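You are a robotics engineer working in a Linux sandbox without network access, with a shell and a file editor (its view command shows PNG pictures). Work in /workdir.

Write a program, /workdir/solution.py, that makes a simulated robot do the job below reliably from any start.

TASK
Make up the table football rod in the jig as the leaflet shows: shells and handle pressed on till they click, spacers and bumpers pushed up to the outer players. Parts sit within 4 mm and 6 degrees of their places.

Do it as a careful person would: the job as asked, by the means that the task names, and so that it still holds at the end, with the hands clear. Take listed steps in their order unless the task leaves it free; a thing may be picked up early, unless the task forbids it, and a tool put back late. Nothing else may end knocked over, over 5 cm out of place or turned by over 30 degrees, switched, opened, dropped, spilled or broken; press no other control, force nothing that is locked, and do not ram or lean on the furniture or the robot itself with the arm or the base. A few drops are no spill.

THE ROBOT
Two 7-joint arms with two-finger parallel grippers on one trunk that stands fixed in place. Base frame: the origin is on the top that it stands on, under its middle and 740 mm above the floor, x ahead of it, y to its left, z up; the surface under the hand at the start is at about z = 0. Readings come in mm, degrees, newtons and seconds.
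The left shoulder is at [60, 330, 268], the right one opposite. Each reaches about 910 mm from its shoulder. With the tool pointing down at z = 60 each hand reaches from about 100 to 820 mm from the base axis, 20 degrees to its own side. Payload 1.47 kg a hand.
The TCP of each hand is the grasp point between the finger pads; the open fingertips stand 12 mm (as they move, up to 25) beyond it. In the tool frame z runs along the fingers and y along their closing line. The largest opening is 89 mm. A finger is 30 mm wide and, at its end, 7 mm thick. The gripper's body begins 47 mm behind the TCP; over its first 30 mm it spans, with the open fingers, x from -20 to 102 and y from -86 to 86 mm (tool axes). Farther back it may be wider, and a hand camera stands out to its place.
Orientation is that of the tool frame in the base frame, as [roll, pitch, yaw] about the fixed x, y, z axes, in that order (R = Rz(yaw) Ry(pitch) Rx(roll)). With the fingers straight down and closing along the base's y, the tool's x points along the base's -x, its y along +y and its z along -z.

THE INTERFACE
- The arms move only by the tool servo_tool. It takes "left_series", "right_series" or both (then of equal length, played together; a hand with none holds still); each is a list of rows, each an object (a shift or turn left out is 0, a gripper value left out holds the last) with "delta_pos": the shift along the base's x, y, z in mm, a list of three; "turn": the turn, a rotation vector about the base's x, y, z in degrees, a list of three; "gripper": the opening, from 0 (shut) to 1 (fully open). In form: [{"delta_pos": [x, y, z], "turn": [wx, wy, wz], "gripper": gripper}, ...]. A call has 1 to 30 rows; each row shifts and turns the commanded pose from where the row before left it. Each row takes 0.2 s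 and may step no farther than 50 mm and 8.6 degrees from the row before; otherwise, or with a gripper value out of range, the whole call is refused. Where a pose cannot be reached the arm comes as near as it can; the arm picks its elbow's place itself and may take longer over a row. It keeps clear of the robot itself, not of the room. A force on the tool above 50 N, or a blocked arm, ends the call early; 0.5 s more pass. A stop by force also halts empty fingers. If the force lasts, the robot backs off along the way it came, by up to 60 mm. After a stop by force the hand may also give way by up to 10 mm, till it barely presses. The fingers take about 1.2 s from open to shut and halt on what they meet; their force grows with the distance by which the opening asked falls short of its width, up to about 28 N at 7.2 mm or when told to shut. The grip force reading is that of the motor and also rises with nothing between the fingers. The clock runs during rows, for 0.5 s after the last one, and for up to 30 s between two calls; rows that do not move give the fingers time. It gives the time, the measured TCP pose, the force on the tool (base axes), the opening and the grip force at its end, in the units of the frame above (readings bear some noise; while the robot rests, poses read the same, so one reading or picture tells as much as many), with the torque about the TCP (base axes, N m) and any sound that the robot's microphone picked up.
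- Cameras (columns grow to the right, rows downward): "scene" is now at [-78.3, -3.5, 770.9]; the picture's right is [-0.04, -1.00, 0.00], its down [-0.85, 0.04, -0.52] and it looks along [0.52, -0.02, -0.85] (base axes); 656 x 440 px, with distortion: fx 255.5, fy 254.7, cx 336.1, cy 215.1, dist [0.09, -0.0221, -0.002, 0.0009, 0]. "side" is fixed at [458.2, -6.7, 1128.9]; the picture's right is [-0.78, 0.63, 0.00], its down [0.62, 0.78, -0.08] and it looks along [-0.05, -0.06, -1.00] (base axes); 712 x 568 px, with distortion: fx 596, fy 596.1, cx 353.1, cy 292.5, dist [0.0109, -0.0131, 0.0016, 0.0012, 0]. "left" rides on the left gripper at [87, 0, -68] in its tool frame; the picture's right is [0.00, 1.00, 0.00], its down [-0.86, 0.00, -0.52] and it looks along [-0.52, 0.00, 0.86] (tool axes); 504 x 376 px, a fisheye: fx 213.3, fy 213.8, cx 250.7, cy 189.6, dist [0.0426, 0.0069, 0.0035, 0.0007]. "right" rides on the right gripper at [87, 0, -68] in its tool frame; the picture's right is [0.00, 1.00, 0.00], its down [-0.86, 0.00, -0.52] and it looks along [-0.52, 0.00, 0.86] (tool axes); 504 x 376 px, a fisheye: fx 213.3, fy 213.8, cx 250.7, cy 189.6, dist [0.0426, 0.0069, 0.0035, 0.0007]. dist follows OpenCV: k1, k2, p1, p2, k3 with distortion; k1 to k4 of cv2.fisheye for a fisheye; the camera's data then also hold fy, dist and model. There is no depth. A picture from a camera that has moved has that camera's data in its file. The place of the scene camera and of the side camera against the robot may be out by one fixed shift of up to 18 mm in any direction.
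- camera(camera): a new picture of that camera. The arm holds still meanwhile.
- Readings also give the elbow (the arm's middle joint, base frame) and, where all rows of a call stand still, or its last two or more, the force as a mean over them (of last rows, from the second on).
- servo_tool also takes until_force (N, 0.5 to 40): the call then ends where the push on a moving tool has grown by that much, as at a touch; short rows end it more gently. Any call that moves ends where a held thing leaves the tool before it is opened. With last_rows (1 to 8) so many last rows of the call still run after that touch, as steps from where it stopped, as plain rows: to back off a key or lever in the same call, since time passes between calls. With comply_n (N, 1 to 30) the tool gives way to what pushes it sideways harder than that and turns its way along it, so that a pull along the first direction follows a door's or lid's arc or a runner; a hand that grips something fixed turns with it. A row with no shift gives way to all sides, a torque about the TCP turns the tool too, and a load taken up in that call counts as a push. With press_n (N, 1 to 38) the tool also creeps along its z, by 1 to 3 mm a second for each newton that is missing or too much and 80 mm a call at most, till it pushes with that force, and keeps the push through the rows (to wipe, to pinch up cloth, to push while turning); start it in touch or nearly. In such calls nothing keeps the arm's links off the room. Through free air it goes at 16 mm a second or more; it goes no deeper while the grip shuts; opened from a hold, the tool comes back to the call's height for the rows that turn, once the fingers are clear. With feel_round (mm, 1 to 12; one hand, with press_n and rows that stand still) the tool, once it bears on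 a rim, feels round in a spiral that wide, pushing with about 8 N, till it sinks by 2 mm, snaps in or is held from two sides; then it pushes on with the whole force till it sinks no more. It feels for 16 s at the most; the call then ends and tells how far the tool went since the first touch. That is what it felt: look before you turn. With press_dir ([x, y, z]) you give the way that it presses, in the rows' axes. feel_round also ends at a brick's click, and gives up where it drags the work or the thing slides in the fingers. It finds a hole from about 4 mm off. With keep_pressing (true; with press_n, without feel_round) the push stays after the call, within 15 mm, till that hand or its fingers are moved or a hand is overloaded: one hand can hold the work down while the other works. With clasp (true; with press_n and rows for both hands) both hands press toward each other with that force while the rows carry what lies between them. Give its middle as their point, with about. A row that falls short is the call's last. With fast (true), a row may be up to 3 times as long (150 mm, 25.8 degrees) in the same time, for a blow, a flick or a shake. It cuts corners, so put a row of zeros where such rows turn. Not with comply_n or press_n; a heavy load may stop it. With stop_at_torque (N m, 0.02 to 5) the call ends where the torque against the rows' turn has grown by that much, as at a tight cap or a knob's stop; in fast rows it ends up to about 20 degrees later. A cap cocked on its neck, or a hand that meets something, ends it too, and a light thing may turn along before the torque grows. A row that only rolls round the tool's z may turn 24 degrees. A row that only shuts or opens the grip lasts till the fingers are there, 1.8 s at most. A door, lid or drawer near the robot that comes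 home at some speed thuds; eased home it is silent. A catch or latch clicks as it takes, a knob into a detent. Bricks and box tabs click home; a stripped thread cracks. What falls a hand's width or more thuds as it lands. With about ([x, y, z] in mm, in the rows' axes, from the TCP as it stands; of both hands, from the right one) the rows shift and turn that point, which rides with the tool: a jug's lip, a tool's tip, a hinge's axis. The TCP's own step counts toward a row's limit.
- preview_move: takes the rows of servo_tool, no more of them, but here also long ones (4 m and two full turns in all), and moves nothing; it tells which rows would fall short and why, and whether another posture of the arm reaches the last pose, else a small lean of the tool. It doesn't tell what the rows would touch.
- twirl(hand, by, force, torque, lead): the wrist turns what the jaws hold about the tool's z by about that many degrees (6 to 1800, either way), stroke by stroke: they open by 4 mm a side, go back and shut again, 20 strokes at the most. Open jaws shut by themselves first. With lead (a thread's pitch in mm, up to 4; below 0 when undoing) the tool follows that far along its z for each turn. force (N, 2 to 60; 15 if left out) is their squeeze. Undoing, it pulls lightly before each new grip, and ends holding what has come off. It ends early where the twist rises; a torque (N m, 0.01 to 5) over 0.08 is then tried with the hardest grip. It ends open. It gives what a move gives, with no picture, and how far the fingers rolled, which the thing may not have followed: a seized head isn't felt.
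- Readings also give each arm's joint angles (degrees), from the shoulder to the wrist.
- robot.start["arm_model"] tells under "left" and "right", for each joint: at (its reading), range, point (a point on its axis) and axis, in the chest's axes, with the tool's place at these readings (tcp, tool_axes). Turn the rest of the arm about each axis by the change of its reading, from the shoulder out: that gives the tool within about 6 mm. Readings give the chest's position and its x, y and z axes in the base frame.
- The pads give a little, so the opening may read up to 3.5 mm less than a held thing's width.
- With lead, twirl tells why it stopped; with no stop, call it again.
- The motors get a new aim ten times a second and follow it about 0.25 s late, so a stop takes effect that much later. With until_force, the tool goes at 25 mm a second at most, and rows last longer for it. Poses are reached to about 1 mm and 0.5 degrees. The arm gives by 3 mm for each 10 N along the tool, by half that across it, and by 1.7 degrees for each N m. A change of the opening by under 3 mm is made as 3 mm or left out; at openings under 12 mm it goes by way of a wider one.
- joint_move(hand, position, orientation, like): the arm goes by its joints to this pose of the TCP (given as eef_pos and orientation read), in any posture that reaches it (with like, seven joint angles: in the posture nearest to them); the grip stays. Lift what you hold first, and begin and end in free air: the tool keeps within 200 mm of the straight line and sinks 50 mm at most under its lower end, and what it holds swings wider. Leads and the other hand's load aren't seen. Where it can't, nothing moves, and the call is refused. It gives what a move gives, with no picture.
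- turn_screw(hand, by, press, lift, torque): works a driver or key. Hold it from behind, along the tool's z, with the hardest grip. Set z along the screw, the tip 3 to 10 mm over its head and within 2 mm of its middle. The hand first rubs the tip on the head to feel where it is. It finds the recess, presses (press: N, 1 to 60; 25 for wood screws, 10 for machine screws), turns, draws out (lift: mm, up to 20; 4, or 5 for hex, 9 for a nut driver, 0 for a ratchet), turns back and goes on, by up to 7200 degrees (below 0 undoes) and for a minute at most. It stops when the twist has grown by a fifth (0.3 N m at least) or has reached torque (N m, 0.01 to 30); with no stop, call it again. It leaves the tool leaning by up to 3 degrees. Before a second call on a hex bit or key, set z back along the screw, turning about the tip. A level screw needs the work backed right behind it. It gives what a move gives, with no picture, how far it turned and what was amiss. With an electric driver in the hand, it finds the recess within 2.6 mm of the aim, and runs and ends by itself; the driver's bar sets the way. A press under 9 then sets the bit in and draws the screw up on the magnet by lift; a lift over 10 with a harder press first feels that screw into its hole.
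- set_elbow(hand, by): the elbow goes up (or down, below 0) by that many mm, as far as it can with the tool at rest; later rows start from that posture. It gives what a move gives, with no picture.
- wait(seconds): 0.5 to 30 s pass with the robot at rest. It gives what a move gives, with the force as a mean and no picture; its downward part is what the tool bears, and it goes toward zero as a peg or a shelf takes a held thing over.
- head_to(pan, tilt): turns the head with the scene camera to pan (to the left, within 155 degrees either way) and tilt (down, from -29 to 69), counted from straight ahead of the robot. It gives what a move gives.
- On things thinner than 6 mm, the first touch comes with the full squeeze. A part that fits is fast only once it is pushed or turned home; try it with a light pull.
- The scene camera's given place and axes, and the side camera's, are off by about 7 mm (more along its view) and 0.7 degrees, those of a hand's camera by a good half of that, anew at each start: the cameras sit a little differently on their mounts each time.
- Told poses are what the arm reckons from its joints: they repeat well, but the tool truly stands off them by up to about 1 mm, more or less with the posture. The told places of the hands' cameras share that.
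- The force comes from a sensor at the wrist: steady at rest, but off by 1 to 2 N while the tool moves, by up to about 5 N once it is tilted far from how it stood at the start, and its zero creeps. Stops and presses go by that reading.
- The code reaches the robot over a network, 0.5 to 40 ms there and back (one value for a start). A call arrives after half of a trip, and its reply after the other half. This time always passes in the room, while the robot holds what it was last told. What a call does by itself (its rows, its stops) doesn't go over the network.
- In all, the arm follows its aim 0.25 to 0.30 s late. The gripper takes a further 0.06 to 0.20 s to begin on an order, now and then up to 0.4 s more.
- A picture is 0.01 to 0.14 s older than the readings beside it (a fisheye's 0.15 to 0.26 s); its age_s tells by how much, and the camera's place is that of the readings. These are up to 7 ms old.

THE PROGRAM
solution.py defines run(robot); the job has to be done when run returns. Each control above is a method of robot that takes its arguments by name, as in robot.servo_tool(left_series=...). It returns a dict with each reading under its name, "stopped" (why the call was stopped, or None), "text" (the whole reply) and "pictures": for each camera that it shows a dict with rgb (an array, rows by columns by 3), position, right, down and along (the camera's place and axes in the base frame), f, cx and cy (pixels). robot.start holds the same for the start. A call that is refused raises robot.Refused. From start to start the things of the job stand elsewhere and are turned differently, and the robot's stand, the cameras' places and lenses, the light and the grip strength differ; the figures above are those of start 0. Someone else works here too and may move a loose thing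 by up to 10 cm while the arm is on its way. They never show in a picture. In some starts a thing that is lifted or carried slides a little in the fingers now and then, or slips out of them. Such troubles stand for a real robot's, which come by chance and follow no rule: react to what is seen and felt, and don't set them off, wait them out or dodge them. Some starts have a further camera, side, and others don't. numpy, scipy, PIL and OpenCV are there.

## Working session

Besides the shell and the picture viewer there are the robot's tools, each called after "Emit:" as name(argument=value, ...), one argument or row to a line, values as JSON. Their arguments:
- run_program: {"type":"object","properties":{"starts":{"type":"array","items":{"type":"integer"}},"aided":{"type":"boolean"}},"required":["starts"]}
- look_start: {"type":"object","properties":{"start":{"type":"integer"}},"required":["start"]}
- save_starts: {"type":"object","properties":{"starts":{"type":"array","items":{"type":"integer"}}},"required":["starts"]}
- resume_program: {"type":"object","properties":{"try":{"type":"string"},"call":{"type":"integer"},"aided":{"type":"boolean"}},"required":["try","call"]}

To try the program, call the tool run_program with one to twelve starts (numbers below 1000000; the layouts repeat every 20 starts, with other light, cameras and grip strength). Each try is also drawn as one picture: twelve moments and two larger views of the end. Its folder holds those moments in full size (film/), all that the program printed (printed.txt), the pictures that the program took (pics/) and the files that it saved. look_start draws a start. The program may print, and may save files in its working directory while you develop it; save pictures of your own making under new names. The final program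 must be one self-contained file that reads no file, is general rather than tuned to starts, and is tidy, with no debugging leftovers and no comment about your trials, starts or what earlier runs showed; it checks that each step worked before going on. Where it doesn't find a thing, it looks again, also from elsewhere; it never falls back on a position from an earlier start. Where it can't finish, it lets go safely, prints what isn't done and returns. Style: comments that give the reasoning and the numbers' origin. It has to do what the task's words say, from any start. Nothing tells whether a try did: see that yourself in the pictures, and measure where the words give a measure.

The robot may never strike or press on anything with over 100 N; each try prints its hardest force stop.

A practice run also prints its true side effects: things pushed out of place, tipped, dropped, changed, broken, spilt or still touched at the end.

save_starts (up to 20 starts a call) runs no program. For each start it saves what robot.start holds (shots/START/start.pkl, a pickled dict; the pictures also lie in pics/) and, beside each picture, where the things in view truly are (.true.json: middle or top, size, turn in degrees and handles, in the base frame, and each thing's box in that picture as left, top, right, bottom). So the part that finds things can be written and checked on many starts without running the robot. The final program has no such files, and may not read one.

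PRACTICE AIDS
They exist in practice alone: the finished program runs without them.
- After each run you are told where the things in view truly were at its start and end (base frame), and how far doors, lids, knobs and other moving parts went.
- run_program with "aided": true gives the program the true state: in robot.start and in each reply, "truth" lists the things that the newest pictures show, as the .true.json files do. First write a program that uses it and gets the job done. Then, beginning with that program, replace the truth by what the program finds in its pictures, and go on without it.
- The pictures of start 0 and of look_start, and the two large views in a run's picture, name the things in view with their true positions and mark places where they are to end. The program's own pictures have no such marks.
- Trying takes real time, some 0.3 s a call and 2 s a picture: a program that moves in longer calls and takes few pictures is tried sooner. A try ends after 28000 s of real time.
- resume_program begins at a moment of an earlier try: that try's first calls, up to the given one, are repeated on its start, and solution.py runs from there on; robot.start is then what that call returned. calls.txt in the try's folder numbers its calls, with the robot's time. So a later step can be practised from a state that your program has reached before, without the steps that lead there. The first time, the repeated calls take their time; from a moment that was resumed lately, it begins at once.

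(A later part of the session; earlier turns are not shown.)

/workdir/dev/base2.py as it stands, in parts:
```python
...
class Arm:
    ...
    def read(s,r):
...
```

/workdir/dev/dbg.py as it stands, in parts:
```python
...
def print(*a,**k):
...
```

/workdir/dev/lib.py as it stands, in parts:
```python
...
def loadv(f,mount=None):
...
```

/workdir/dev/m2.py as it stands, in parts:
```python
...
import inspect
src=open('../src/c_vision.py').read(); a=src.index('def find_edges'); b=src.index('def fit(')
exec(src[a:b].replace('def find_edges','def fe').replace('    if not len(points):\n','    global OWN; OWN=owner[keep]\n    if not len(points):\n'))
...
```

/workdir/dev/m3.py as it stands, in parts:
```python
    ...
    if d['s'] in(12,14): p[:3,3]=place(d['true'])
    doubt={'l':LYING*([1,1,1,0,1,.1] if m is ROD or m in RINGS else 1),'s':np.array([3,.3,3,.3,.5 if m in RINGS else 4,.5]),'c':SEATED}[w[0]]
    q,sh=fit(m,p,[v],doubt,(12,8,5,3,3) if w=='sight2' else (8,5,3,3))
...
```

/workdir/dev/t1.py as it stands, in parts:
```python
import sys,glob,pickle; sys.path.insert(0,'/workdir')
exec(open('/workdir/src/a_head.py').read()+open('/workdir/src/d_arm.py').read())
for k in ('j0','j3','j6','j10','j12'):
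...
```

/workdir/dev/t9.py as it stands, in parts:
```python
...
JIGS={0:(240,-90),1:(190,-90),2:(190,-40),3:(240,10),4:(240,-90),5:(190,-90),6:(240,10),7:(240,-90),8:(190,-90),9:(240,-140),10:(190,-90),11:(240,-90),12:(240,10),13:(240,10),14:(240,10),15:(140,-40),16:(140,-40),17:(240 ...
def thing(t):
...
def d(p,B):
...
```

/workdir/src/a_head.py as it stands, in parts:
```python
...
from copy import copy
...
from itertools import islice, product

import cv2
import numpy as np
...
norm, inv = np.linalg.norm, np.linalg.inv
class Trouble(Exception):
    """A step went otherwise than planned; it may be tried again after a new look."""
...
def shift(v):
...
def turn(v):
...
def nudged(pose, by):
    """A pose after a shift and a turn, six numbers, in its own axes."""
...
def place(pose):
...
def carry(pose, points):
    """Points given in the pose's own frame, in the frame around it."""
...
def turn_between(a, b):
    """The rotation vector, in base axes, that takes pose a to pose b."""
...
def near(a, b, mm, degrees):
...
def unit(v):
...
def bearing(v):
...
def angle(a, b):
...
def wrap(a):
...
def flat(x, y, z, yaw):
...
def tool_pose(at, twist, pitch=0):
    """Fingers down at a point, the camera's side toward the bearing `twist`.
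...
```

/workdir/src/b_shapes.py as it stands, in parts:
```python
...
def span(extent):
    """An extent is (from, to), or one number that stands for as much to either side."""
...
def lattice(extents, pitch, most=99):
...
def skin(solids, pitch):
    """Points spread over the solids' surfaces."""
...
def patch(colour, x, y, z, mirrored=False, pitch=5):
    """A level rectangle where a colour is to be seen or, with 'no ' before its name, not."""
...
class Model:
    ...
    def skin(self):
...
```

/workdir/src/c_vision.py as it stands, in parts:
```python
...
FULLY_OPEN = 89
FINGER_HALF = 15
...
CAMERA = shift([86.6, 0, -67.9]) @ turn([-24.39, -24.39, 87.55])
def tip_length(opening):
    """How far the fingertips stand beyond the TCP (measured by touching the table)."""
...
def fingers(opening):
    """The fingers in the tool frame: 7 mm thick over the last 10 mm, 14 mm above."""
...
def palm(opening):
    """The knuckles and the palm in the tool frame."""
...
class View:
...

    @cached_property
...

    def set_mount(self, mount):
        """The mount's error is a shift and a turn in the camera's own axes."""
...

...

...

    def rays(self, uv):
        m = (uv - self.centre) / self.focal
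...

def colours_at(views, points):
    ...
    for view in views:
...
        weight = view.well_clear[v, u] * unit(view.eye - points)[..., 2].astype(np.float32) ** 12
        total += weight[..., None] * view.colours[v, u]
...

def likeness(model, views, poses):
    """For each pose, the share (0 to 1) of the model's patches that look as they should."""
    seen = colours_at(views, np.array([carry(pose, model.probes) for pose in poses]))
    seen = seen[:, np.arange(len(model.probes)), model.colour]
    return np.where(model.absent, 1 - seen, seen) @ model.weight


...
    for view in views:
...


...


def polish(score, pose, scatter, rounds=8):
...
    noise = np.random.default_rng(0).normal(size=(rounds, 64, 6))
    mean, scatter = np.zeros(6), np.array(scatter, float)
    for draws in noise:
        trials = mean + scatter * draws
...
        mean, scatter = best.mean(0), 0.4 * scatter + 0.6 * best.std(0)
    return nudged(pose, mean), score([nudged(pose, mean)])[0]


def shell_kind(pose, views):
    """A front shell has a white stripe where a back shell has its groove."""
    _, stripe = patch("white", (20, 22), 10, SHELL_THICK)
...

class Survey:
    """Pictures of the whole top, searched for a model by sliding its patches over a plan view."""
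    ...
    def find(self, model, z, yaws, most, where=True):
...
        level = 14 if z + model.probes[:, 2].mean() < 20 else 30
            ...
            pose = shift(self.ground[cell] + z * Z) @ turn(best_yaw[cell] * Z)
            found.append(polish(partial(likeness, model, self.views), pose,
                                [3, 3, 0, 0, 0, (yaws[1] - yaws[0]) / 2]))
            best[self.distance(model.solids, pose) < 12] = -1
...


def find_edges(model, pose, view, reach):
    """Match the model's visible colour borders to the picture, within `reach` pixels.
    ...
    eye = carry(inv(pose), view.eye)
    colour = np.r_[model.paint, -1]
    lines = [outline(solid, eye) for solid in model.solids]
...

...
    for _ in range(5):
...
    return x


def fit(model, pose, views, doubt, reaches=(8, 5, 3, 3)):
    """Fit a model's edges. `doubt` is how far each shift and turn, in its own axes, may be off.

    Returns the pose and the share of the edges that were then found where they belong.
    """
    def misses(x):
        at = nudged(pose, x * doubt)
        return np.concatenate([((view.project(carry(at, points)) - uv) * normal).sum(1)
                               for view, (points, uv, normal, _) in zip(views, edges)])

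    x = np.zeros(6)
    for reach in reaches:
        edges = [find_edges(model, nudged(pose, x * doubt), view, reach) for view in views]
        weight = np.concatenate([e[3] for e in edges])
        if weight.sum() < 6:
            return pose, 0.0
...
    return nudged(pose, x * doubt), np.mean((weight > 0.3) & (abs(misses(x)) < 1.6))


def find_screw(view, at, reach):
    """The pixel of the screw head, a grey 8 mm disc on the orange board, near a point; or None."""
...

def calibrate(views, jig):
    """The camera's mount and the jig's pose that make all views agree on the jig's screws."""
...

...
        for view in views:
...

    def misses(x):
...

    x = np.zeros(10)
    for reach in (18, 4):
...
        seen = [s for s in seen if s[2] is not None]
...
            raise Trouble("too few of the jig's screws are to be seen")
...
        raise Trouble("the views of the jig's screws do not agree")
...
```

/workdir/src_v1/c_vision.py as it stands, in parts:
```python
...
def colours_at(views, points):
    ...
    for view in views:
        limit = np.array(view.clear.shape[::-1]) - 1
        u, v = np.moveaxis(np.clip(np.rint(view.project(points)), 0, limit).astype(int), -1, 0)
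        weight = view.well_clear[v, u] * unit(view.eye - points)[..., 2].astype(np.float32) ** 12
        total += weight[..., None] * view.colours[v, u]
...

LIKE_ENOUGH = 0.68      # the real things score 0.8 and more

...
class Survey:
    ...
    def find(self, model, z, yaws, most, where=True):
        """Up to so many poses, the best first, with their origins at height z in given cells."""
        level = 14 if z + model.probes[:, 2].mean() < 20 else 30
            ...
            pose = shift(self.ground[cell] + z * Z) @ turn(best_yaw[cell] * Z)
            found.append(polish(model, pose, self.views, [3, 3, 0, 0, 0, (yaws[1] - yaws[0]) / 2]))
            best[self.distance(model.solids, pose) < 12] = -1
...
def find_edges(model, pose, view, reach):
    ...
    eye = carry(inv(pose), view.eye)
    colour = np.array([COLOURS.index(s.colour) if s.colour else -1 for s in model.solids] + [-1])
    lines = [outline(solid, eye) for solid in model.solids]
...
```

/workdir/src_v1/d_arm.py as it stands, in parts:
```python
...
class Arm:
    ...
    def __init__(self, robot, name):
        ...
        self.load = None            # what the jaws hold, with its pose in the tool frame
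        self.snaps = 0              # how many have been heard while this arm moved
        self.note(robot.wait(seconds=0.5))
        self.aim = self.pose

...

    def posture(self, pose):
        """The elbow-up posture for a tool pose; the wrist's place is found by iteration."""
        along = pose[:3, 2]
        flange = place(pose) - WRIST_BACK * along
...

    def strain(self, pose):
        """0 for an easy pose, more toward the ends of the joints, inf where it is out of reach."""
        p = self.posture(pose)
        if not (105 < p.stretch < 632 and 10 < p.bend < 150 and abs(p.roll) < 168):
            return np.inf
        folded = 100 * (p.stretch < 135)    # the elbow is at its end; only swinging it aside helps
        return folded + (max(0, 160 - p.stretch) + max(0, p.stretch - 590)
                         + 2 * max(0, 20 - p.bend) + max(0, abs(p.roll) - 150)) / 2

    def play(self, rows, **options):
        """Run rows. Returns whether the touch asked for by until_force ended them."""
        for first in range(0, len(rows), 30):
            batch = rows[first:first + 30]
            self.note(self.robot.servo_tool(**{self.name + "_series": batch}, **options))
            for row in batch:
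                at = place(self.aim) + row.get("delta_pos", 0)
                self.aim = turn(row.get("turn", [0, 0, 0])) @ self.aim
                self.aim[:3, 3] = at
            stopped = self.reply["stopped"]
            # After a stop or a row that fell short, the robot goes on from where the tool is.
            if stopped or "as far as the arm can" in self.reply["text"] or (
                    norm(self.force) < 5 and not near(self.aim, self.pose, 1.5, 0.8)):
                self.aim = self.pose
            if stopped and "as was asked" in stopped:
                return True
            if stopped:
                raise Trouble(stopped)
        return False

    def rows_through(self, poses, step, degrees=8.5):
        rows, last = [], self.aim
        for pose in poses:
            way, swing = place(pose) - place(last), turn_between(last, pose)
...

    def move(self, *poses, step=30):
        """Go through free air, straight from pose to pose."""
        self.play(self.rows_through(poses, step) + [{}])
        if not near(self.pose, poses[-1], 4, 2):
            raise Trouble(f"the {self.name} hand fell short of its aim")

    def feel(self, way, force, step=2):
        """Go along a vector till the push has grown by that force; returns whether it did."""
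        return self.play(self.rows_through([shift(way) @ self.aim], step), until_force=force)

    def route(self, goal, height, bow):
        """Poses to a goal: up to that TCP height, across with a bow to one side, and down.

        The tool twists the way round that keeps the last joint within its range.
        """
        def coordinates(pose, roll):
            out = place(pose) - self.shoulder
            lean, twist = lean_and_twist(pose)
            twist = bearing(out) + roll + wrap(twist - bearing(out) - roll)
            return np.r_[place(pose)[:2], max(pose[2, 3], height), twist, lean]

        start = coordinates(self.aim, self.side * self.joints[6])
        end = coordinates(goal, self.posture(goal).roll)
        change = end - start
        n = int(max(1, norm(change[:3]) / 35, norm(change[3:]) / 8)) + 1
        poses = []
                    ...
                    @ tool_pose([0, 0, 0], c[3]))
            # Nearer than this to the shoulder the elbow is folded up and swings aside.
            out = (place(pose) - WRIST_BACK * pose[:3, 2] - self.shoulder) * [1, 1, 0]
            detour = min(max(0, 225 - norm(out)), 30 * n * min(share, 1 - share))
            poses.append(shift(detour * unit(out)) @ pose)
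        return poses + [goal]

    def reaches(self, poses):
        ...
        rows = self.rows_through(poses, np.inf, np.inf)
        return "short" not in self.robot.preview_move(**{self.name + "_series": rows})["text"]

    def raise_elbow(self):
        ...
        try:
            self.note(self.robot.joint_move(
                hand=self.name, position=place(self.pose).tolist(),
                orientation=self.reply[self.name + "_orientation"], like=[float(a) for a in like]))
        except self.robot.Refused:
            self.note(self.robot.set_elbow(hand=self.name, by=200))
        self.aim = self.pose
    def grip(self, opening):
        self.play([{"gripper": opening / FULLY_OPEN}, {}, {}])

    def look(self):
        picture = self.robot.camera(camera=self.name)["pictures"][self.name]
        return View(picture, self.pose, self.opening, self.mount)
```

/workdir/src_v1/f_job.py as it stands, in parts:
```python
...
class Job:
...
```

```bash
cd /workdir
cat > dev/ed.py <<'E'
def sub(f,a,b):
    f='/workdir/src/'+f; s=open(f).read(); assert s.count(a)==1,(f,a,s.count(a)); open(f,'w').write(s.replace(a,b))
def between(f,a,b,new):
    "replace from the start of a up to (not including) b; b None = to the end"
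    f='/workdir/src/'+f; s=open(f).read(); assert s.count(a)==1,(f,a,s.count(a)); i=s.index(a); j=len(s) if b is None else s.index(b,i+1); open(f,'w').write(s[:i]+new+s[j:])
E
cd dev && python3 - <<'E'
from ed import *
f='c_vision.py'
between(f,'LIKE_ENOUGH = 0.68','class Survey:','''def likeness(model, views, poses):
    """For each pose, the share (0 to 1) of the model's patches that look as they should."""
    seen = colours_at(views, np.array([carry(pose, model.probes) for pose in poses]))
    seen = seen[:, np.arange(len(model.probes)), model.colour]
    return np.where(model.absent, 1 - seen, seen) @ model.weight


def coverage(model, views, poses):
    """For each pose, the model's area in the views that has its colour, and its whole area."""
    points, normals, paint = model.facets
    poses = np.array(poses)
    axes = poses[:, :3, :3].transpose(0, 2, 1)
    points, normals = points @ axes + poses[:, None, :3, 3], normals @ axes
    right = whole = 1e-6
    for view in views:
        u, v = view.pixels(points)
        area = np.maximum(0, (normals * unit(view.eye - points)).sum(-1)) * view.clear[v, u]
        right, whole = right + (area * view.shaded[v, u, paint]).sum(1), whole + area.sum(1)
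    return right, whole


def gain(model, views, poses):
    """How well each pose explains the views; unlike likeness, for a thing that is any way up."""
    right, whole = coverage(model, views, poses)
    return right - 0.4 * whole


def polish(score, pose, scatter, rounds=8):
    """The best pose nearby and its score, by narrowing a cloud of poses onto its best members."""
    noise = np.random.default_rng(0).normal(size=(rounds, 64, 6))
    mean, scatter = np.zeros(6), np.array(scatter, float)
    for draws in noise:
        trials = mean + scatter * draws
        best = trials[np.argsort(-score([nudged(pose, t) for t in trials]))[:12]]
        mean, scatter = best.mean(0), 0.4 * scatter + 0.6 * best.std(0)
    return nudged(pose, mean), score([nudged(pose, mean)])[0]


def shell_kind(pose, views):
    """A front shell has a white stripe where a back shell has its groove."""
    _, stripe = patch("white", (20, 22), 10, SHELL_THICK)
    white = colours_at(views, carry(pose, stripe))[:, COLOURS.index("white")]
    return FRONT if white.mean() > 0.3 else BACK


''')
sub(f,'''        limit = np.array(view.clear.shape[::-1]) - 1
        u, v = np.moveaxis(np.clip(np.rint(view.project(points)), 0, limit).astype(int), -1, 0)
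''','''        u, v = view.pixels(points)
''')
sub(f,'''    def rays(self, uv):''','''    def pixels(self, points):
        limit = np.array(self.clear.shape[::-1]) - 1
        return np.moveaxis(np.clip(np.rint(self.project(points)), 0, limit).astype(int), -1, 0)

    def rays(self, uv):''')
sub(f,'''    def set_mount(self, mount):''','''    @cached_property
    def shaded(self):
        """The colours as they count on a part's sides, too, where tan looks brown."""
        shaded = self.colours.copy()
        shaded[..., COLOURS.index("tan")] += 0.4 * shaded[..., COLOURS.index("brown")]
        return shaded

    def set_mount(self, mount):''')
sub(f,'''"""Up to so many poses, the best first, with their origins at height z in given cells."""''','''"""Up to so many poses, their origins at height z in given cells, and their likeness."""''')
between(f,'''            found.append(polish(model, pose, self.views''','def find_edges','''            found.append(polish(partial(likeness, model, self.views), pose,
                                [3, 3, 0, 0, 0, (yaws[1] - yaws[0]) / 2]))
            best[self.distance(model.solids, pose) < 12] = -1
        return sorted(found, key=lambda hit: -hit[1])[:most]


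''')
sub(f,'''np.array([COLOURS.index(s.colour) if s.colour else -1 for s in model.solids] + [-1])''','''np.r_[model.paint, -1]''')
between(f,'def fit(model','def find_screw','''def refine(misses, x, trust):
    """Gauss-Newton steps that shrink the misses. Each number in x is expected within 1 of 0."""
    for _ in range(5):
        miss, steps = misses(x), np.eye(len(x))
        slope = np.array([misses(x + 0.01 * e) - miss for e in steps]) / 0.01
        weighted = slope * trust(miss)
        x = x - np.linalg.solve(weighted @ slope.T + steps, weighted @ miss + x)
    return x


def fit(model, pose, views, doubt, reaches=(8, 5, 3, 3)):
    """Fit a model's edges. `doubt` is how far each shift and turn, in its own axes, may be off.

    Returns the pose and the share of the edges that were then found where they belong.
    """
    def misses(x):
        at = nudged(pose, x * doubt)
        return np.concatenate([((view.project(carry(at, points)) - uv) * normal).sum(1)
                               for view, (points, uv, normal, _) in zip(views, edges)])

    x = np.zeros(6)
    for reach in reaches:
        edges = [find_edges(model, nudged(pose, x * doubt), view, reach) for view in views]
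        weight = np.concatenate([e[3] for e in edges])
        if weight.sum() < 6:
            return pose, 0.0
        x = refine(misses, x, lambda miss: weight / (1 + (4 * miss / reach) ** 2))
    return nudged(pose, x * doubt), np.mean((weight > 0.3) & (abs(misses(x)) < 1.6))


''')
between(f,'def calibrate(',None,'''def calibrate(views, jig):
    """The camera's mount and the jig's pose that make all views agree on the jig's screws."""
    doubt = np.array([4, 4, 5, 0.5, 0.5, 0.5, 20, 20, 0, 5])    # the mount's; the jig's x, y, z, yaw

    def screws(x):
        for view in views:
            view.set_mount((x * doubt)[:6])
        return carry(jig @ flat(*(x * doubt)[6:]), SCREWS)

    def misses(x):
        at = screws(x)
        return np.concatenate([(view.project(at[i]) - uv) / noise for view, i, uv, noise in seen])

    x = np.zeros(10)
    for reach in (18, 4):
        # A screw's pixel is good to about 0.25, the hand's place to about 0.3 mm.
        seen = [(view, i, find_screw(view, screw, reach),
                 np.hypot(0.25, 0.3 * view.focal[0] / norm(view.eye - screw)))
                for i, screw in enumerate(screws(x)) for view in views]
        seen = [s for s in seen if s[2] is not None]
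        if len(seen) < 12:
            raise Trouble("too few of the jig's screws are to be seen")
        for scale in (30, 8, 2):
            x = refine(misses, x, lambda miss: 1 / (1 + (miss / scale) ** 2))
    if np.median(abs(misses(x))) > 1.5:
        raise Trouble("the views of the jig's screws do not agree")
    return (x * doubt)[:6], jig @ flat(*(x * doubt)[6:])


''')
sub('a_head.py','from functools import cached_property, lru_cache','from functools import cached_property, lru_cache, partial')
E
cat > k3.py <<'E'
from lib import *
from t9 import JIGS
E=[]
for r in sorted(glob.glob('../runs/014_*')):
    s=int(r.split('start')[1]); J=flat(*JIGS[s%20],0,0); V=[loadv(f'{r}/v_{n:03d}.pkl',np.zeros(6)) for n in range(22)]
    for h in('right','left'):
        m,p=calibrate([v for v in V if v.d['hand']==h],J@flat(2,-2,0,1)); E.append(np.r_[(place(p)-place(J))[:2],bearing(p[:3,0])])
print(np.sqrt(np.mean(np.square(E),0)),abs(np.array(E)).max(0))
E
python3 k3.py; sed -i "s/'s':np.array(\[3,.3,3,.3,.5 if m in RINGS else 4,.5\])/'s':np.array([.15,.3,3,.3,.5,.5] if m in RINGS else [1.5,.3,3,.3,4,.5])/" m3.py; python3 m3.py spacer bumper handle | grep sight2
```

```text
[0.37 0.31 0.08] [0.84 0.68 0.25]
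   1 70 spacer sight2 [ 1.2  0.   0.9 -0.   0.  -0. ] 0.35 t 90
   1 86 handle sight2 [ 0.1  0.4 -1.9 -0.   0.3 -1. ] 1.00 t 88
   10 68 spacer sight2 [ 0.6 -0.   4.7  0.   0.   0. ] 0.48 t 90
   15 80 spacer sight2 [-0.6  0.  -0.2 -0.   0.1 -0. ] 0.33 t 90
   3 68 spacer sight2 [ 0.9 -0.2  0.5  0.   0.   0. ] 0.00 t 90
bumper sight2 -1.0 1 [ 0.4 -0.2 -1.5  0.   0.   1. ] [0. 0. 0. 0. 0. 0.]
bumper sight2 1.0 12 [-0.2  0.  -0.3 -0.   0.   0.8] [0.3 0.4 0.5 0.  0.  0.1]
handle sight2 1.0 4 [-0.3 -0.1 -1.1  0.  -1.   1. ] [0.6 0.3 0.6 0.5 0.1 0. ]
spacer sight2 -1.0 1 [-0.9  0.1  0.9 -0.1 -0.   0.6] [0. 0. 0. 0. 0. 0.]
spacer sight2 1.0 8 [ 0.3 -0.   0.8  0.1  0.   0.5] [0.7 0.4 1.5 0.  0.  0.3]
```

```bash
cd /workdir/dev && python3 - <<'E'
from ed import *
f='d_arm.py'
sub(f,'''        self.snaps = 0              # how many have been heard while this arm moved
''','''        self.snaps = 0              # how many have been heard while this arm moved
        self.shunned = []           # poses at which something went wrong
''')
between(f,'''    def posture(self, pose):''','''        along = pose[:3, 2]''','''    def call(self, control, **arguments):
        try:
            return getattr(self.robot, control)(**arguments)
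        except self.robot.Refused as refusal:
            raise Trouble(f"{control} was refused: {refusal}") from refusal

    def posture(self, pose):
        """The elbow-up posture for a tool pose; the wrist's place is found by iteration."""
''')
between(f,'''    def strain(self, pose):''','''    def rows_through''','''    def strain(self, pose):
        """0 for an easy pose, more toward the ends of the joints, inf where it is out of reach."""
        p = self.posture(pose)
        # The robot stops a hand that comes within 150 to 180 mm of the other shoulder.
        hand = np.vstack([carry(pose, np.outer([60, 150, WRIST_BACK], -Z)), p.wrist])
        apart = norm(hand - self.shoulder * [1, -1, 1], axis=1).min()
        if not (105 < p.stretch < 632 and 10 < p.bend < 150 and abs(p.roll) < 168 and apart > 150):
            return np.inf
        folded = 100 * (p.stretch < 135)    # the elbow is at its end; only swinging it aside helps
        return folded + max(0, 190 - apart) + max(0, 20 - p.bend) + (
            max(0, 160 - p.stretch) + max(0, p.stretch - 590) + max(0, abs(p.roll) - 150)) / 2

    def play(self, rows, **options):
        """Run rows. Returns whether the touch asked for by until_force ended them."""
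        for first in range(0, len(rows), 30):
            batch = rows[first:first + 30]
            self.note(self.call("servo_tool", **{self.name + "_series": batch}, **options))
            for row in batch:
                at = place(self.aim) + row.get("delta_pos", 0)
                self.aim = turn(row.get("turn", [0, 0, 0])) @ self.aim
                self.aim[:3, 3] = at
            stopped, short = self.reply["stopped"], "as far as the arm can" in self.reply["text"]
            # After a stop or a row that fell short, the robot goes on from where the tool is.
            if stopped or short or (norm(self.force) < 5 and not near(self.aim, self.pose, 1.5, 0.8)):
                self.aim = self.pose
            if stopped and "as was asked" not in stopped:
                raise Trouble(stopped)
            if stopped or short:
                return bool(stopped)
        return False

''')
between(f,'''    def move(self, *poses''','''    def route(self''','''    def move(self, *poses, step=30):
        """Go through free air, straight from pose to pose."""
        self.play(self.rows_through(poses, step) + [{}])
        if not near(self.pose, poses[-1], 4, 2):
            raise Trouble(f"the {self.name} hand fell short of its aim")

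    def feel(self, way, force, step=2):
        """Go along a vector till the push has grown by that force; returns whether it did.

        It has to be a single call, as each call counts the growth anew.
        """
        rows = self.rows_through([shift(way) @ self.aim], max(step, norm(way) / 29))
        return self.play(rows, until_force=force)

    def press(self, direction):
        """From a touch, press harder step by step till a snap is heard. Fits take up to 35 N."""
        snaps = self.snaps
        for force in (12, 18, 24, 31, 38, 38):
            self.play([{}] * 10, press_n=force, press_dir=direction.tolist(), keep_pressing=True)
            if self.snaps > snaps:
                break
        self.play([{"delta_pos": (-5 * direction).tolist()}] * 4 + [{}] * 2)
        self.aim = self.pose

''')
sub(f,'''            # Nearer than this to the shoulder the elbow is folded up and swings aside.
            out = (place(pose) - WRIST_BACK * pose[:3, 2] - self.shoulder) * [1, 1, 0]
            detour = min(max(0, 225 - norm(out)), 30 * n * min(share, 1 - share))
            poses.append(shift(detour * unit(out)) @ pose)
''','''            # Nearer than this to a shoulder, the elbow folds up or the other arm is in the way.
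            flange = place(pose) - WRIST_BACK * pose[:3, 2]
            out = min(((flange - self.shoulder * [1, s, 1]) * [1, 1, 0] for s in (1, -1)), key=norm)
            detour = min(max(0, 225 - norm(out)), 30 * n * min(share, 1 - share))
            poses.append(shift(detour * unit(out)) @ pose)
''')
sub(f,'''self.robot.preview_move(**{''','''self.call("preview_move", **{''')
sub(f,'''            self.note(self.robot.joint_move(
                hand=self.name,''','''            self.note(self.call(
                "joint_move", hand=self.name,''')
sub(f,'''        except self.robot.Refused:
            self.note(self.robot.set_elbow(hand=self.name, by=200))''','''        except Trouble:
            self.note(self.call("set_elbow", hand=self.name, by=200))''')
sub(f,'''        self.play([{"gripper": opening / FULLY_OPEN}, {}, {}])''','''        self.play([{"gripper": min(1, opening / FULLY_OPEN)}, {}, {}])''')
sub(f,'''self.robot.camera(camera=self.name)''','''self.call("camera", camera=self.name)''')
E
grep -h "as far as the arm can" ../runs/*/log.txt | cut -c1-260 | sort -u -k5 | head -8; cat ../runs/017_start9/log.txt | cut -c1-250 | tail -12
```

```text
c258 448s       ! servo_tool left hand out of reach, approached as far as the arm can: row 1 (row 1: the arm would meet
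c89 168s       ! servo_tool left hand out of reach, approached as far as the arm can: row 21 (row 21: the arm would me
c0 0s ['right hand out of reach, approached as far as the arm can: row 1']
c249 440s       ! set_elbow right hand out of reach, approached as far as the arm can: row 1
c275 356s       ! servo_tool right hand out of reach, approached as far as the arm can: row 1 (row 1: the arm would mee
c311 520s       ! servo_tool right hand out of reach, approached as far as the arm can: row 1 (row 1: the arm would meet the robot's body; short by 7.0 mm and 0.0 degrees)
c144 242s       ! servo_tool right hand out of reach, approached as far as the arm can: row 3 (row 3: the arm would mee
c176 272s       ! servo_tool right hand out of reach, approached as far as the arm can: row 5 (row 5: the arm would meecat: ../runs/017_start9/log.txt: No such file or directory
```

```bash
cd /workdir/dev && python3 - <<'E'
from ed import *
f='d_arm.py'
between(f,'''    def move(self, *poses''','''    def press(self''','''    def arrive(self, goal):
        if not near(self.pose, goal, 4, 2):
            raise Trouble(f"the {self.name} hand fell short of its aim")

    def move(self, *poses, step=30):
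        """Go through free air, straight from pose to pose."""
        self.play(self.rows_through(poses, step) + [{}])
        self.arrive(poses[-1])

    def feel(self, way, force, step=2):
        """Go along a vector till the push has grown by that force; returns whether it did.

        It has to be a single call, as each call counts the growth anew.
        """
        goal = shift(way) @ self.aim
        touched = self.play(self.rows_through([goal], max(step, norm(way) / 29)), until_force=force)
        if not touched:
            self.arrive(goal)
        return touched

''')
E
cat > ../src/e_plan.py <<'E'

# --------------------------------------------------------------------------------- planning

JAW_ROOM = 14           # the jaws open this much wider than a part
DETOUR = 75             # the cost of putting a shell down to regrip it
TRAVEL_HEIGHT = 110     # a carried part then hangs above all but the leaflet


class Hold(NamedTuple):
    """A way for the fingers to stand at a part, to grip it or to push it."""

    tool: np.ndarray        # the tool's pose in the part's frame
    width: float            # the jaws' opening
    room: float = JAW_ROOM  # how much wider they come down
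    short: float = 0        # how far before its seat a sleeve has to be let go
    cost: float = 0
    final: bool = True      # whether the part can go into its place like this


Plan = namedtuple("Plan", "cost arm part hold source target")


def hand_at(x, low, opening, lean=0, twist=0):
    """The tool with the middle of its fingertips at x and their lowest corner at height low.

    It leans toward +x; with no twist its camera is on that side and its jaws close along y.
    """
    tip = [x, 0, low + FINGER_HALF * abs(np.sin(np.radians(lean)))]
    return shift(tip) @ turn(lean * Y) @ tool_pose(tip_length(opening) * Z, twist)


def shell_holds(final, rolls=(0,), leans=(0, -12, 12, -24, 24, -34, 34)):
    """The pads cover a shell's side from 3 mm up, and stop short of its next wider section."""
    holds, middle = [], shift(SHELL_THICK / 2 * Z)
    sections = {"torso": (28, 31.6), "shorts": (-6, 25.6), "foot": (-30, 23.2)}
    for name, roll, lean, twist in product(sections, rolls, leans, (0, 180)):
        (edge, width), a = sections[name], np.radians(lean)
        if roll and name == "shorts":       # that would leave no room for the other hand
            continue
        width = SHELL_THICK if roll % 180 else width
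        x = edge - FINGER_HALF * np.cos(a) - max(0, (SHELL_THICK - 3) * np.tan(a))
        tool = middle @ turn(roll * X) @ inv(middle) @ hand_at(x, 3, width, lean, twist)
        holds.append(Hold(tool, width, cost=10 * (name == "foot"), final=name == final))
    return holds


def ring_holds(model, diameter):
    """By its sides; the same with the fingers' corners, if it stands on end; by its upper rim.

    Only the last fits where the rod's end is next to one of the robot's columns.
    """
    half, low = LENGTH[model] / 2, 4 - diameter / 2
    return [hold for twist in (0, 180) for hold in (
        Hold(hand_at(0, low, diameter, 0, twist), diameter, short=20 - half, cost=twist / 18),
        Hold(hand_at(half - 12, -21, diameter, -45, twist), diameter, short=8),
        Hold(hand_at(0, ROD_CLEAR, 2 * half, 0, twist - 90), 2 * half, short=18, cost=60))]


def ring_pushes(model):
    """From behind, with the fingers astride the rod or else shut above it."""
    half = LENGTH[model] / 2
    return [hold for twist in (0, 180) for hold in (
        Hold(hand_at(-half - FINGER_HALF, -7, 18, 0, twist), 18, 0, cost=twist / 18),
        Hold(hand_at(-half - 7, ROD_CLEAR, 0, 0, twist - 90), 0, 0, cost=60))]


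ROD_CLEAR = 8.5         # fingertips this far from the rod's axis pass over it

# A front shell goes in by its shorts, as the rod is in the fingers' way at the torso. The rod is
# held as near its middle as its collar allows, and less deeply if it lies on the bare top.
HOLDS = {BACK: shell_holds("torso"), FRONT: shell_holds("shorts"),
         ROD: [Hold(hand_at(-46, low, 14, 0, twist), 14, cost=cost)
               for low, cost in ((-13, 0), (-5, 40)) for twist in (0, 180)],
         SPACER: ring_holds(SPACER, 25), BUMPER: ring_holds(BUMPER, 30),
         HANDLE: [Hold(hand_at(x, -12, 33, 0, twist), 33, short=short, cost=twist / 18 - x)
                  for x, short in ((0, 6), (-35, 18), (-42, 22)) for twist in (0, 180)]}
OVERTURNED = shell_holds(None, (180, -90, 90), (0, -20, 20))

# A front shell is pressed midway between its pins, with the fingertips' lowest edge.
PUSHES = {FRONT: [Hold(flat(16, 0, 0, yaw) @ hand_at(-np.sign(lean) * 14, 14.4, 0, lean), 0, 0)
                  for yaw in range(0, 360, 45) for lean in (0, -12, 12, -24, 24)],
          ROD: HOLDS[ROD], SPACER: ring_pushes(SPACER), BUMPER: ring_pushes(BUMPER),
          HANDLE: [Hold(hand_at(-LENGTH[HANDLE] / 2 - FINGER_HALF, -12, 0, 0, twist), 0, 0)
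                   for twist in (0, 180)]}


def alike(model, pose, flips=(0,)):
    """The poses of a part that come to the same thing: round parts may be spun about their axis."""
    standing = abs(pose[2, 0]) > 0.5
    spins = [0] if model in SHELLS else range(0, 360, 30) if standing else range(-60, 61, 15)
    return [pose @ turn(flip * Z) @ turn(spin * X) for flip in flips for spin in spins]


def levelled(pose):
    """A round part's pose, spun so that its z is uppermost."""
    return flat(*place(pose), bearing(pose[:3, 0])) @ turn((angle(pose[:3, 0], Z) - 90) * Y)


def upward(tool):
    """The steepest way for the jaws to leave a part: they can only slide along their pads."""
    return unit(Z - tool[2, 1] * tool[:3, 1])


@lru_cache
def hand_skin(opening):
    return np.vstack([skin(fingers(opening), 6), skin(palm(opening) + HAND_FITTINGS, 11)])


def gap(points, things, radius=0):
    """The least distance of balls from things; only counted up to 30 mm."""
    least = 30
    for model, pose in things:
        local = carry(inv(pose), points)
        local = local[(abs(local - model.middle) < model.half + radius + least).all(1)]
        if len(local):
            least = min(least, distance(model.solids, local).min() - radius)
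    return least


def arm_gap(arm, tool, opening, things):
    """How clear the hand is, and the wrist and forearm: a chain of balls of 55 mm radius."""
    p = arm.posture(tool)
    links = np.vstack([carry(tool, [-200 * Z, -260 * Z]), np.linspace(p.wrist, p.elbow, 6)])
    return min(gap(carry(tool, hand_skin(round(opening))), things),
               gap(links, [t for t in things if t.model in (LEAFLET, WALLS)], 55))


def stance_cost(arm, pose, hold, things):
    """How awkward it is to come down to a hold on a part at that pose; inf if it can't be done."""
    tool, opening = pose @ hold.tool, round(hold.width + hold.room)
    lean = angle(tool[:3, 2], -Z)
    strain = max(arm.strain(tool), arm.strain(shift(60 * Z) @ tool)) if lean < 62 else np.inf
    if strain == np.inf:
        return np.inf
    tips = carry(tool, np.vstack([hand_skin(opening), hand_skin(round(hold.width))]))
    if min(tips[:, 2].min(), gap(tips, things)) < 0.5:
        return np.inf
    # What lies under the fingertips may be near, since its height is known; all else may not.
    room = min(arm_gap(arm, shift(up * upward(tool)) @ tool, opening, things) for up in (16, 40))
    if room < 1.5:
        return np.inf
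    failures = sum(near(tool, pose, 20, 10) for pose in arm.shunned)
    return hold.cost + lean + strain + max(0, 12 - room) ** 2 / 2 + 25 * failures


def way_out(arm, part, hold, things):
    """The level shift that brings a part out from under the rod; None if there is none."""
    body = carry(part.pose, part.model.skin)
    things = [t for t in things if t.model is ROD]
    for length, heading in product(range(0, 200, 20), range(0, 360, 30)):
        way = carry(turn(heading * Z), length * X)
        if min(gap(body + way + up * Z, things) for up in (12, 24, 36)) > 5 and all(
                arm_gap(arm, shift(share * way) @ part.pose @ hold.tool, hold.width, things) > 2
                for share in np.linspace(0, 1, length // 7 + 1)
        ) and arm.strain(shift(way) @ part.pose @ hold.tool) < 60:
            return way
    return None


# What is searched for: how many there are, the height of their origins, the yaws tried.
FIXTURES = [(LEAFLET, 0, (-30, 31, 2)), (BATTEN, 0, (-30, 31, 2)), (REST, 0, (-30, 31, 2))]
PARTS = [(BACK, 0, (0, 360, 10)), (ROD, 30, (30, 151, 2)), (HANDLE, 27, (0, 180, 10)),
         (BUMPER, 25, (0, 180, 15)), (SPACER, 22, (0, 180, 15))]
COUNT = {BACK: 3, FRONT: 3, ROD: 1, HANDLE: 1, BUMPER: 2, SPACER: 2}
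LIKE_ENOUGH = 0.68      # things that lie as they were laid out score 0.8 and more


class Bench:
    """What stands on the top, and the ways among it."""

    def __init__(self):
        self.jig = None
        self.fixtures = {}      # by model
        self.placed = {}        # by step: the parts that are at their seats, or on the rod
        self.loose = []

    def things(self, but=None):
        things = [Thing(STAND, np.eye(4)), *self.fixtures.values(), *self.parts()]
        if self.jig is not None:
            things += [Thing(JIG, self.jig), Thing(WALLS, self.jig)]
        return [thing for thing in things if thing is not but]

    def parts(self):
        return self.loose + list(self.placed.values())

    def missing(self, model):
        return COUNT[model] - sum(part.model is model for part in self.parts())

    def forget(self, part):
        self.loose = [thing for thing in self.loose if thing is not part]

    def recognise(self, views):
        """Find the fixtures, and forget loose parts that are gone.

        Then yield what looks like the missing parts, with its likeness; the big ones first, as
        they hide look-alikes of the small ones.
        """
        survey, heading = Survey(views), bearing(self.jig[:3, 0])
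        top = (survey.distance(TOP, self.jig) < -10) & (survey.distance(STAND.solids, np.eye(4)) > 0)
        taken = np.zeros_like(top)
        for model, z, yaws in FIXTURES:
            for pose, score in survey.find(model, z, heading + np.arange(*yaws), 1, top & ~taken):
                if score > LIKE_ENOUGH:
                    self.fixtures[model] = Thing(model, pose)
            if model in self.fixtures:
                taken |= survey.distance(model.solids, self.fixtures[model].pose) < 0
            if model is LEAFLET:
                top &= ~taken
        for part in self.loose:
            if presence(part, views) < 0.4:
                self.forget(part)
        for model, z, yaws in PARTS:
            wanted = sum(map(self.missing, SHELLS if model in SHELLS else [model]))
            cells = top.copy()
            for other, pose in self.parts() if wanted else []:
                if model.colour[0] in other.colour[~other.absent]:
                    cells &= survey.distance(other.solids, pose) > 8
            for pose, score in survey.find(
                    model, z, heading + np.arange(*yaws), wanted + 2, cells) if wanted else []:
                yield Thing(shell_kind(pose, views) if model in SHELLS else model,
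                            self.lying(model, pose) if model in SLEEVES else pose), score

    def in_groove(self, pose):
        return BATTEN in self.fixtures and (
            abs(carry(inv(self.fixtures[BATTEN].pose), place(pose)))[:2] < [7, BATTEN.half[1]]).all()

    def lying(self, model, pose):
        """A round part lies along the batten's groove if it is in it, else on the top."""
        x, y, yaw, floor = *pose[:2, 3], bearing(pose[:3, 0]), 0
        if self.in_groove(pose):
            yaw += wrap(2 * (bearing(self.fixtures[BATTEN].pose[:3, 1]) - yaw)) / 2
            floor = GROOVE_FLOOR
        return flat(x, y, floor + HOLDS[model][0].width / 2, yaw)

    def viewpoints(self, arms, at, count):
        """An arm, and so many poses for it that see a point from near by and from far apart."""
        things = self.things()
        for arm in sorted(arms, key=lambda arm: abs(norm(at - arm.shoulder) - 440)):
            poses = [tool_pose([*at[:2], TRAVEL_HEIGHT + up], twist) @ shift([-back, 0, 0])
                     for twist in range(0, 360, 45) for back, up in ((0, 0), (130, 0), (130, 90))]
            poses = [pose for pose in poses if arm.strain(pose) < 8
                     and arm_gap(arm, pose, FULLY_OPEN, things) > 20]
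            if len(poses) < count:
                continue
            sights = np.array([carry(pose, place(CAMERA)) - at for pose in poses])
            costs = np.array([norm(place(pose) - at) + norm(turn_between(arm.pose, pose)) / 8
                              for pose in poses])
            chosen = []
            for _ in range(count):
                chosen.append(poses[costs.argmin()])
                costs += 400 * np.maximum(0, 1 - norm(unit(sights) - unit(sights[costs.argmin()]), axis=1)) ** 2
            return arm, sorted(chosen, key=lambda pose: arm.posture(pose).roll)
        raise Trouble(f"no camera can get a close look at {at.round()}")

    def route(self, arm, goal):
        """The straightest route that keeps the arm and its load 20 mm from everything."""
        things, load, routes = self.things(), arm.load, []
        for bow in (0, -60, 60, -120, -180):
            poses = arm.route(goal, TRAVEL_HEIGHT, bow * X)
            rooms = [arm_gap(arm, pose, arm.opening, things) for pose in poses[:-1]]
            if load:
                rooms += [gap(carry(pose @ load.pose, load.model.skin), things) for pose in poses[:-1]]
            awkward = sum(min(100, arm.strain(pose)) for pose in poses)
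            routes.append((10 * sum(max(0, 20 - r) ** 2 for r in rooms) + awkward + abs(bow), poses))
            if routes[-1][0] < 60:
                break
        return min(routes, key=lambda route: route[0])[1]

    def pickups(self, arms, part, holds):
        """All ways to take a part, as plans that have no target yet."""
        things = self.things(but=part)
        flips = (0, 180) if part.model in RINGS else (0,)
        for arm, hold, pose in product(arms, holds, alike(part.model, part.pose, flips)):
            cost = stance_cost(arm, pose, hold, things) + norm(place(pose) - arm.shoulder) / 40
            if cost < np.inf and way_out(arm, Thing(part.model, pose), hold, things) is not None:
                yield Plan(cost, arm, part, hold, pose, None)

    def plans(self, arms, part, targets, run_in, final):
        """All ways to take a part and bring it to one of the targets, the easiest first."""
        things, ends, plans = self.things(but=part), {}, []
        for plan in self.pickups(arms, part, [h for h in HOLDS[part.model] if h.final or not final]):
            arm, hold = plan.arm, plan.hold
            if (arm, id(hold)) not in ends:
                stages = np.linspace(run_in, hold.short * unit(run_in), 2 + int(norm(run_in) / 25))
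                ends[arm, id(hold)] = [
                    (max(stance_cost(arm, shift(-back) @ pose, hold, things) for back in stages), pose)
                    for target in targets for pose in alike(part.model, target)]
            for cost, target in ends[arm, id(hold)]:
                if cost < np.inf:
                    # Short ways, small turns and a wrist near its middle are preferred.
                    effort = (norm(place(target) - place(plan.source))
                              + norm(turn_between(plan.source, target))
                              + abs(arm.posture(target @ hold.tool).roll)) / 40
                    plans.append(plan._replace(cost=plan.cost + cost + effort, target=target))
        return sorted(plans, key=lambda plan: plan.cost)

    def pushes(self, arms, part, run_in):
        """All ways to push a placed part, the easiest first. The nearer arm is the stiffer one."""
        things = [thing for thing in self.things(but=part) if thing.model is not ROD]
        plans = [Plan(max(stance_cost(arm, shift(-back) @ pose, hold, things) for back in (0 * X, run_in))
                      + norm(place(pose) - arm.shoulder) / 5
                      + abs(arm.posture(pose @ hold.tool).roll) / 40, arm, part, hold, None, pose)
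                 for arm, hold, pose in product(arms, PUSHES[part.model], alike(*part))]
        return sorted((plan for plan in plans if plan.cost < np.inf), key=lambda plan: plan.cost)

    def allot(self, arms, steps):
        """Share like parts out among their seats. Returns for each step its part and the plans."""
        parts = [thing for thing in self.loose if thing.model is steps[0].model]
        table = [[self.plans(arms, part, [self.jig @ step.seat], self.jig[:3, :3] @ step.run_in, True)
                  for part in parts] for step in steps[:len(parts)]]
        costs = [[min([3 * DETOUR if steps[0].model in SLEEVES else DETOUR] + [p.cost for p in plans])
                  for plans in row] for row in table]
        pairs = zip(*linear_sum_assignment(costs)) if parts else []
        return [(steps[i], parts[j], table[i][j]) for i, j in pairs]

    def spots(self, arms, part, seat):
        """Free places on the top, the nearest first, from which a shell can go to its seat."""
        things = self.things(but=part)
        ends = [(stance_cost(arm, seat, hold, things), arm, hold)
                for arm, hold in product(arms, HOLDS[part.model]) if hold.final]
        ends = [end for end in ends if end[0] < min(cost for cost, _, _ in ends) + 10]
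        things.append(Thing(ROD, self.jig @ ROD_SEAT))
        points = lattice([(190, 560), span(620), (0, 0)], 35)
        points = points[distance(TOP, carry(inv(self.jig), points)) < -100]
        detour = norm(points - place(part.pose), axis=1) + norm(points - place(seat), axis=1) / 2
        for point, yaw in product(points[detour.argsort()], (0, -45, 45, -90, 90)):
            spot = flat(*point, yaw)
            if gap(carry(spot, part.model.skin), things) > 25 and any(
                    stance_cost(arm, spot, hold, things) < cost + 3 for cost, arm, hold in ends):
                yield spot

E
python3 - <<'E'
from ed import *
sub('a_head.py','from itertools import islice, product\n','from itertools import islice, product\nfrom typing import NamedTuple\n')
sub('c_vision.py','''def polish(score''','''def presence(thing, views):
    """The share of a thing's coloured surface that the views bear out; 1 if it is out of sight."""
    right, whole = coverage(thing.model, views, [thing.pose])
    return right[0] / whole[0]


def polish(score''')
E
```

```text
(no output)
```

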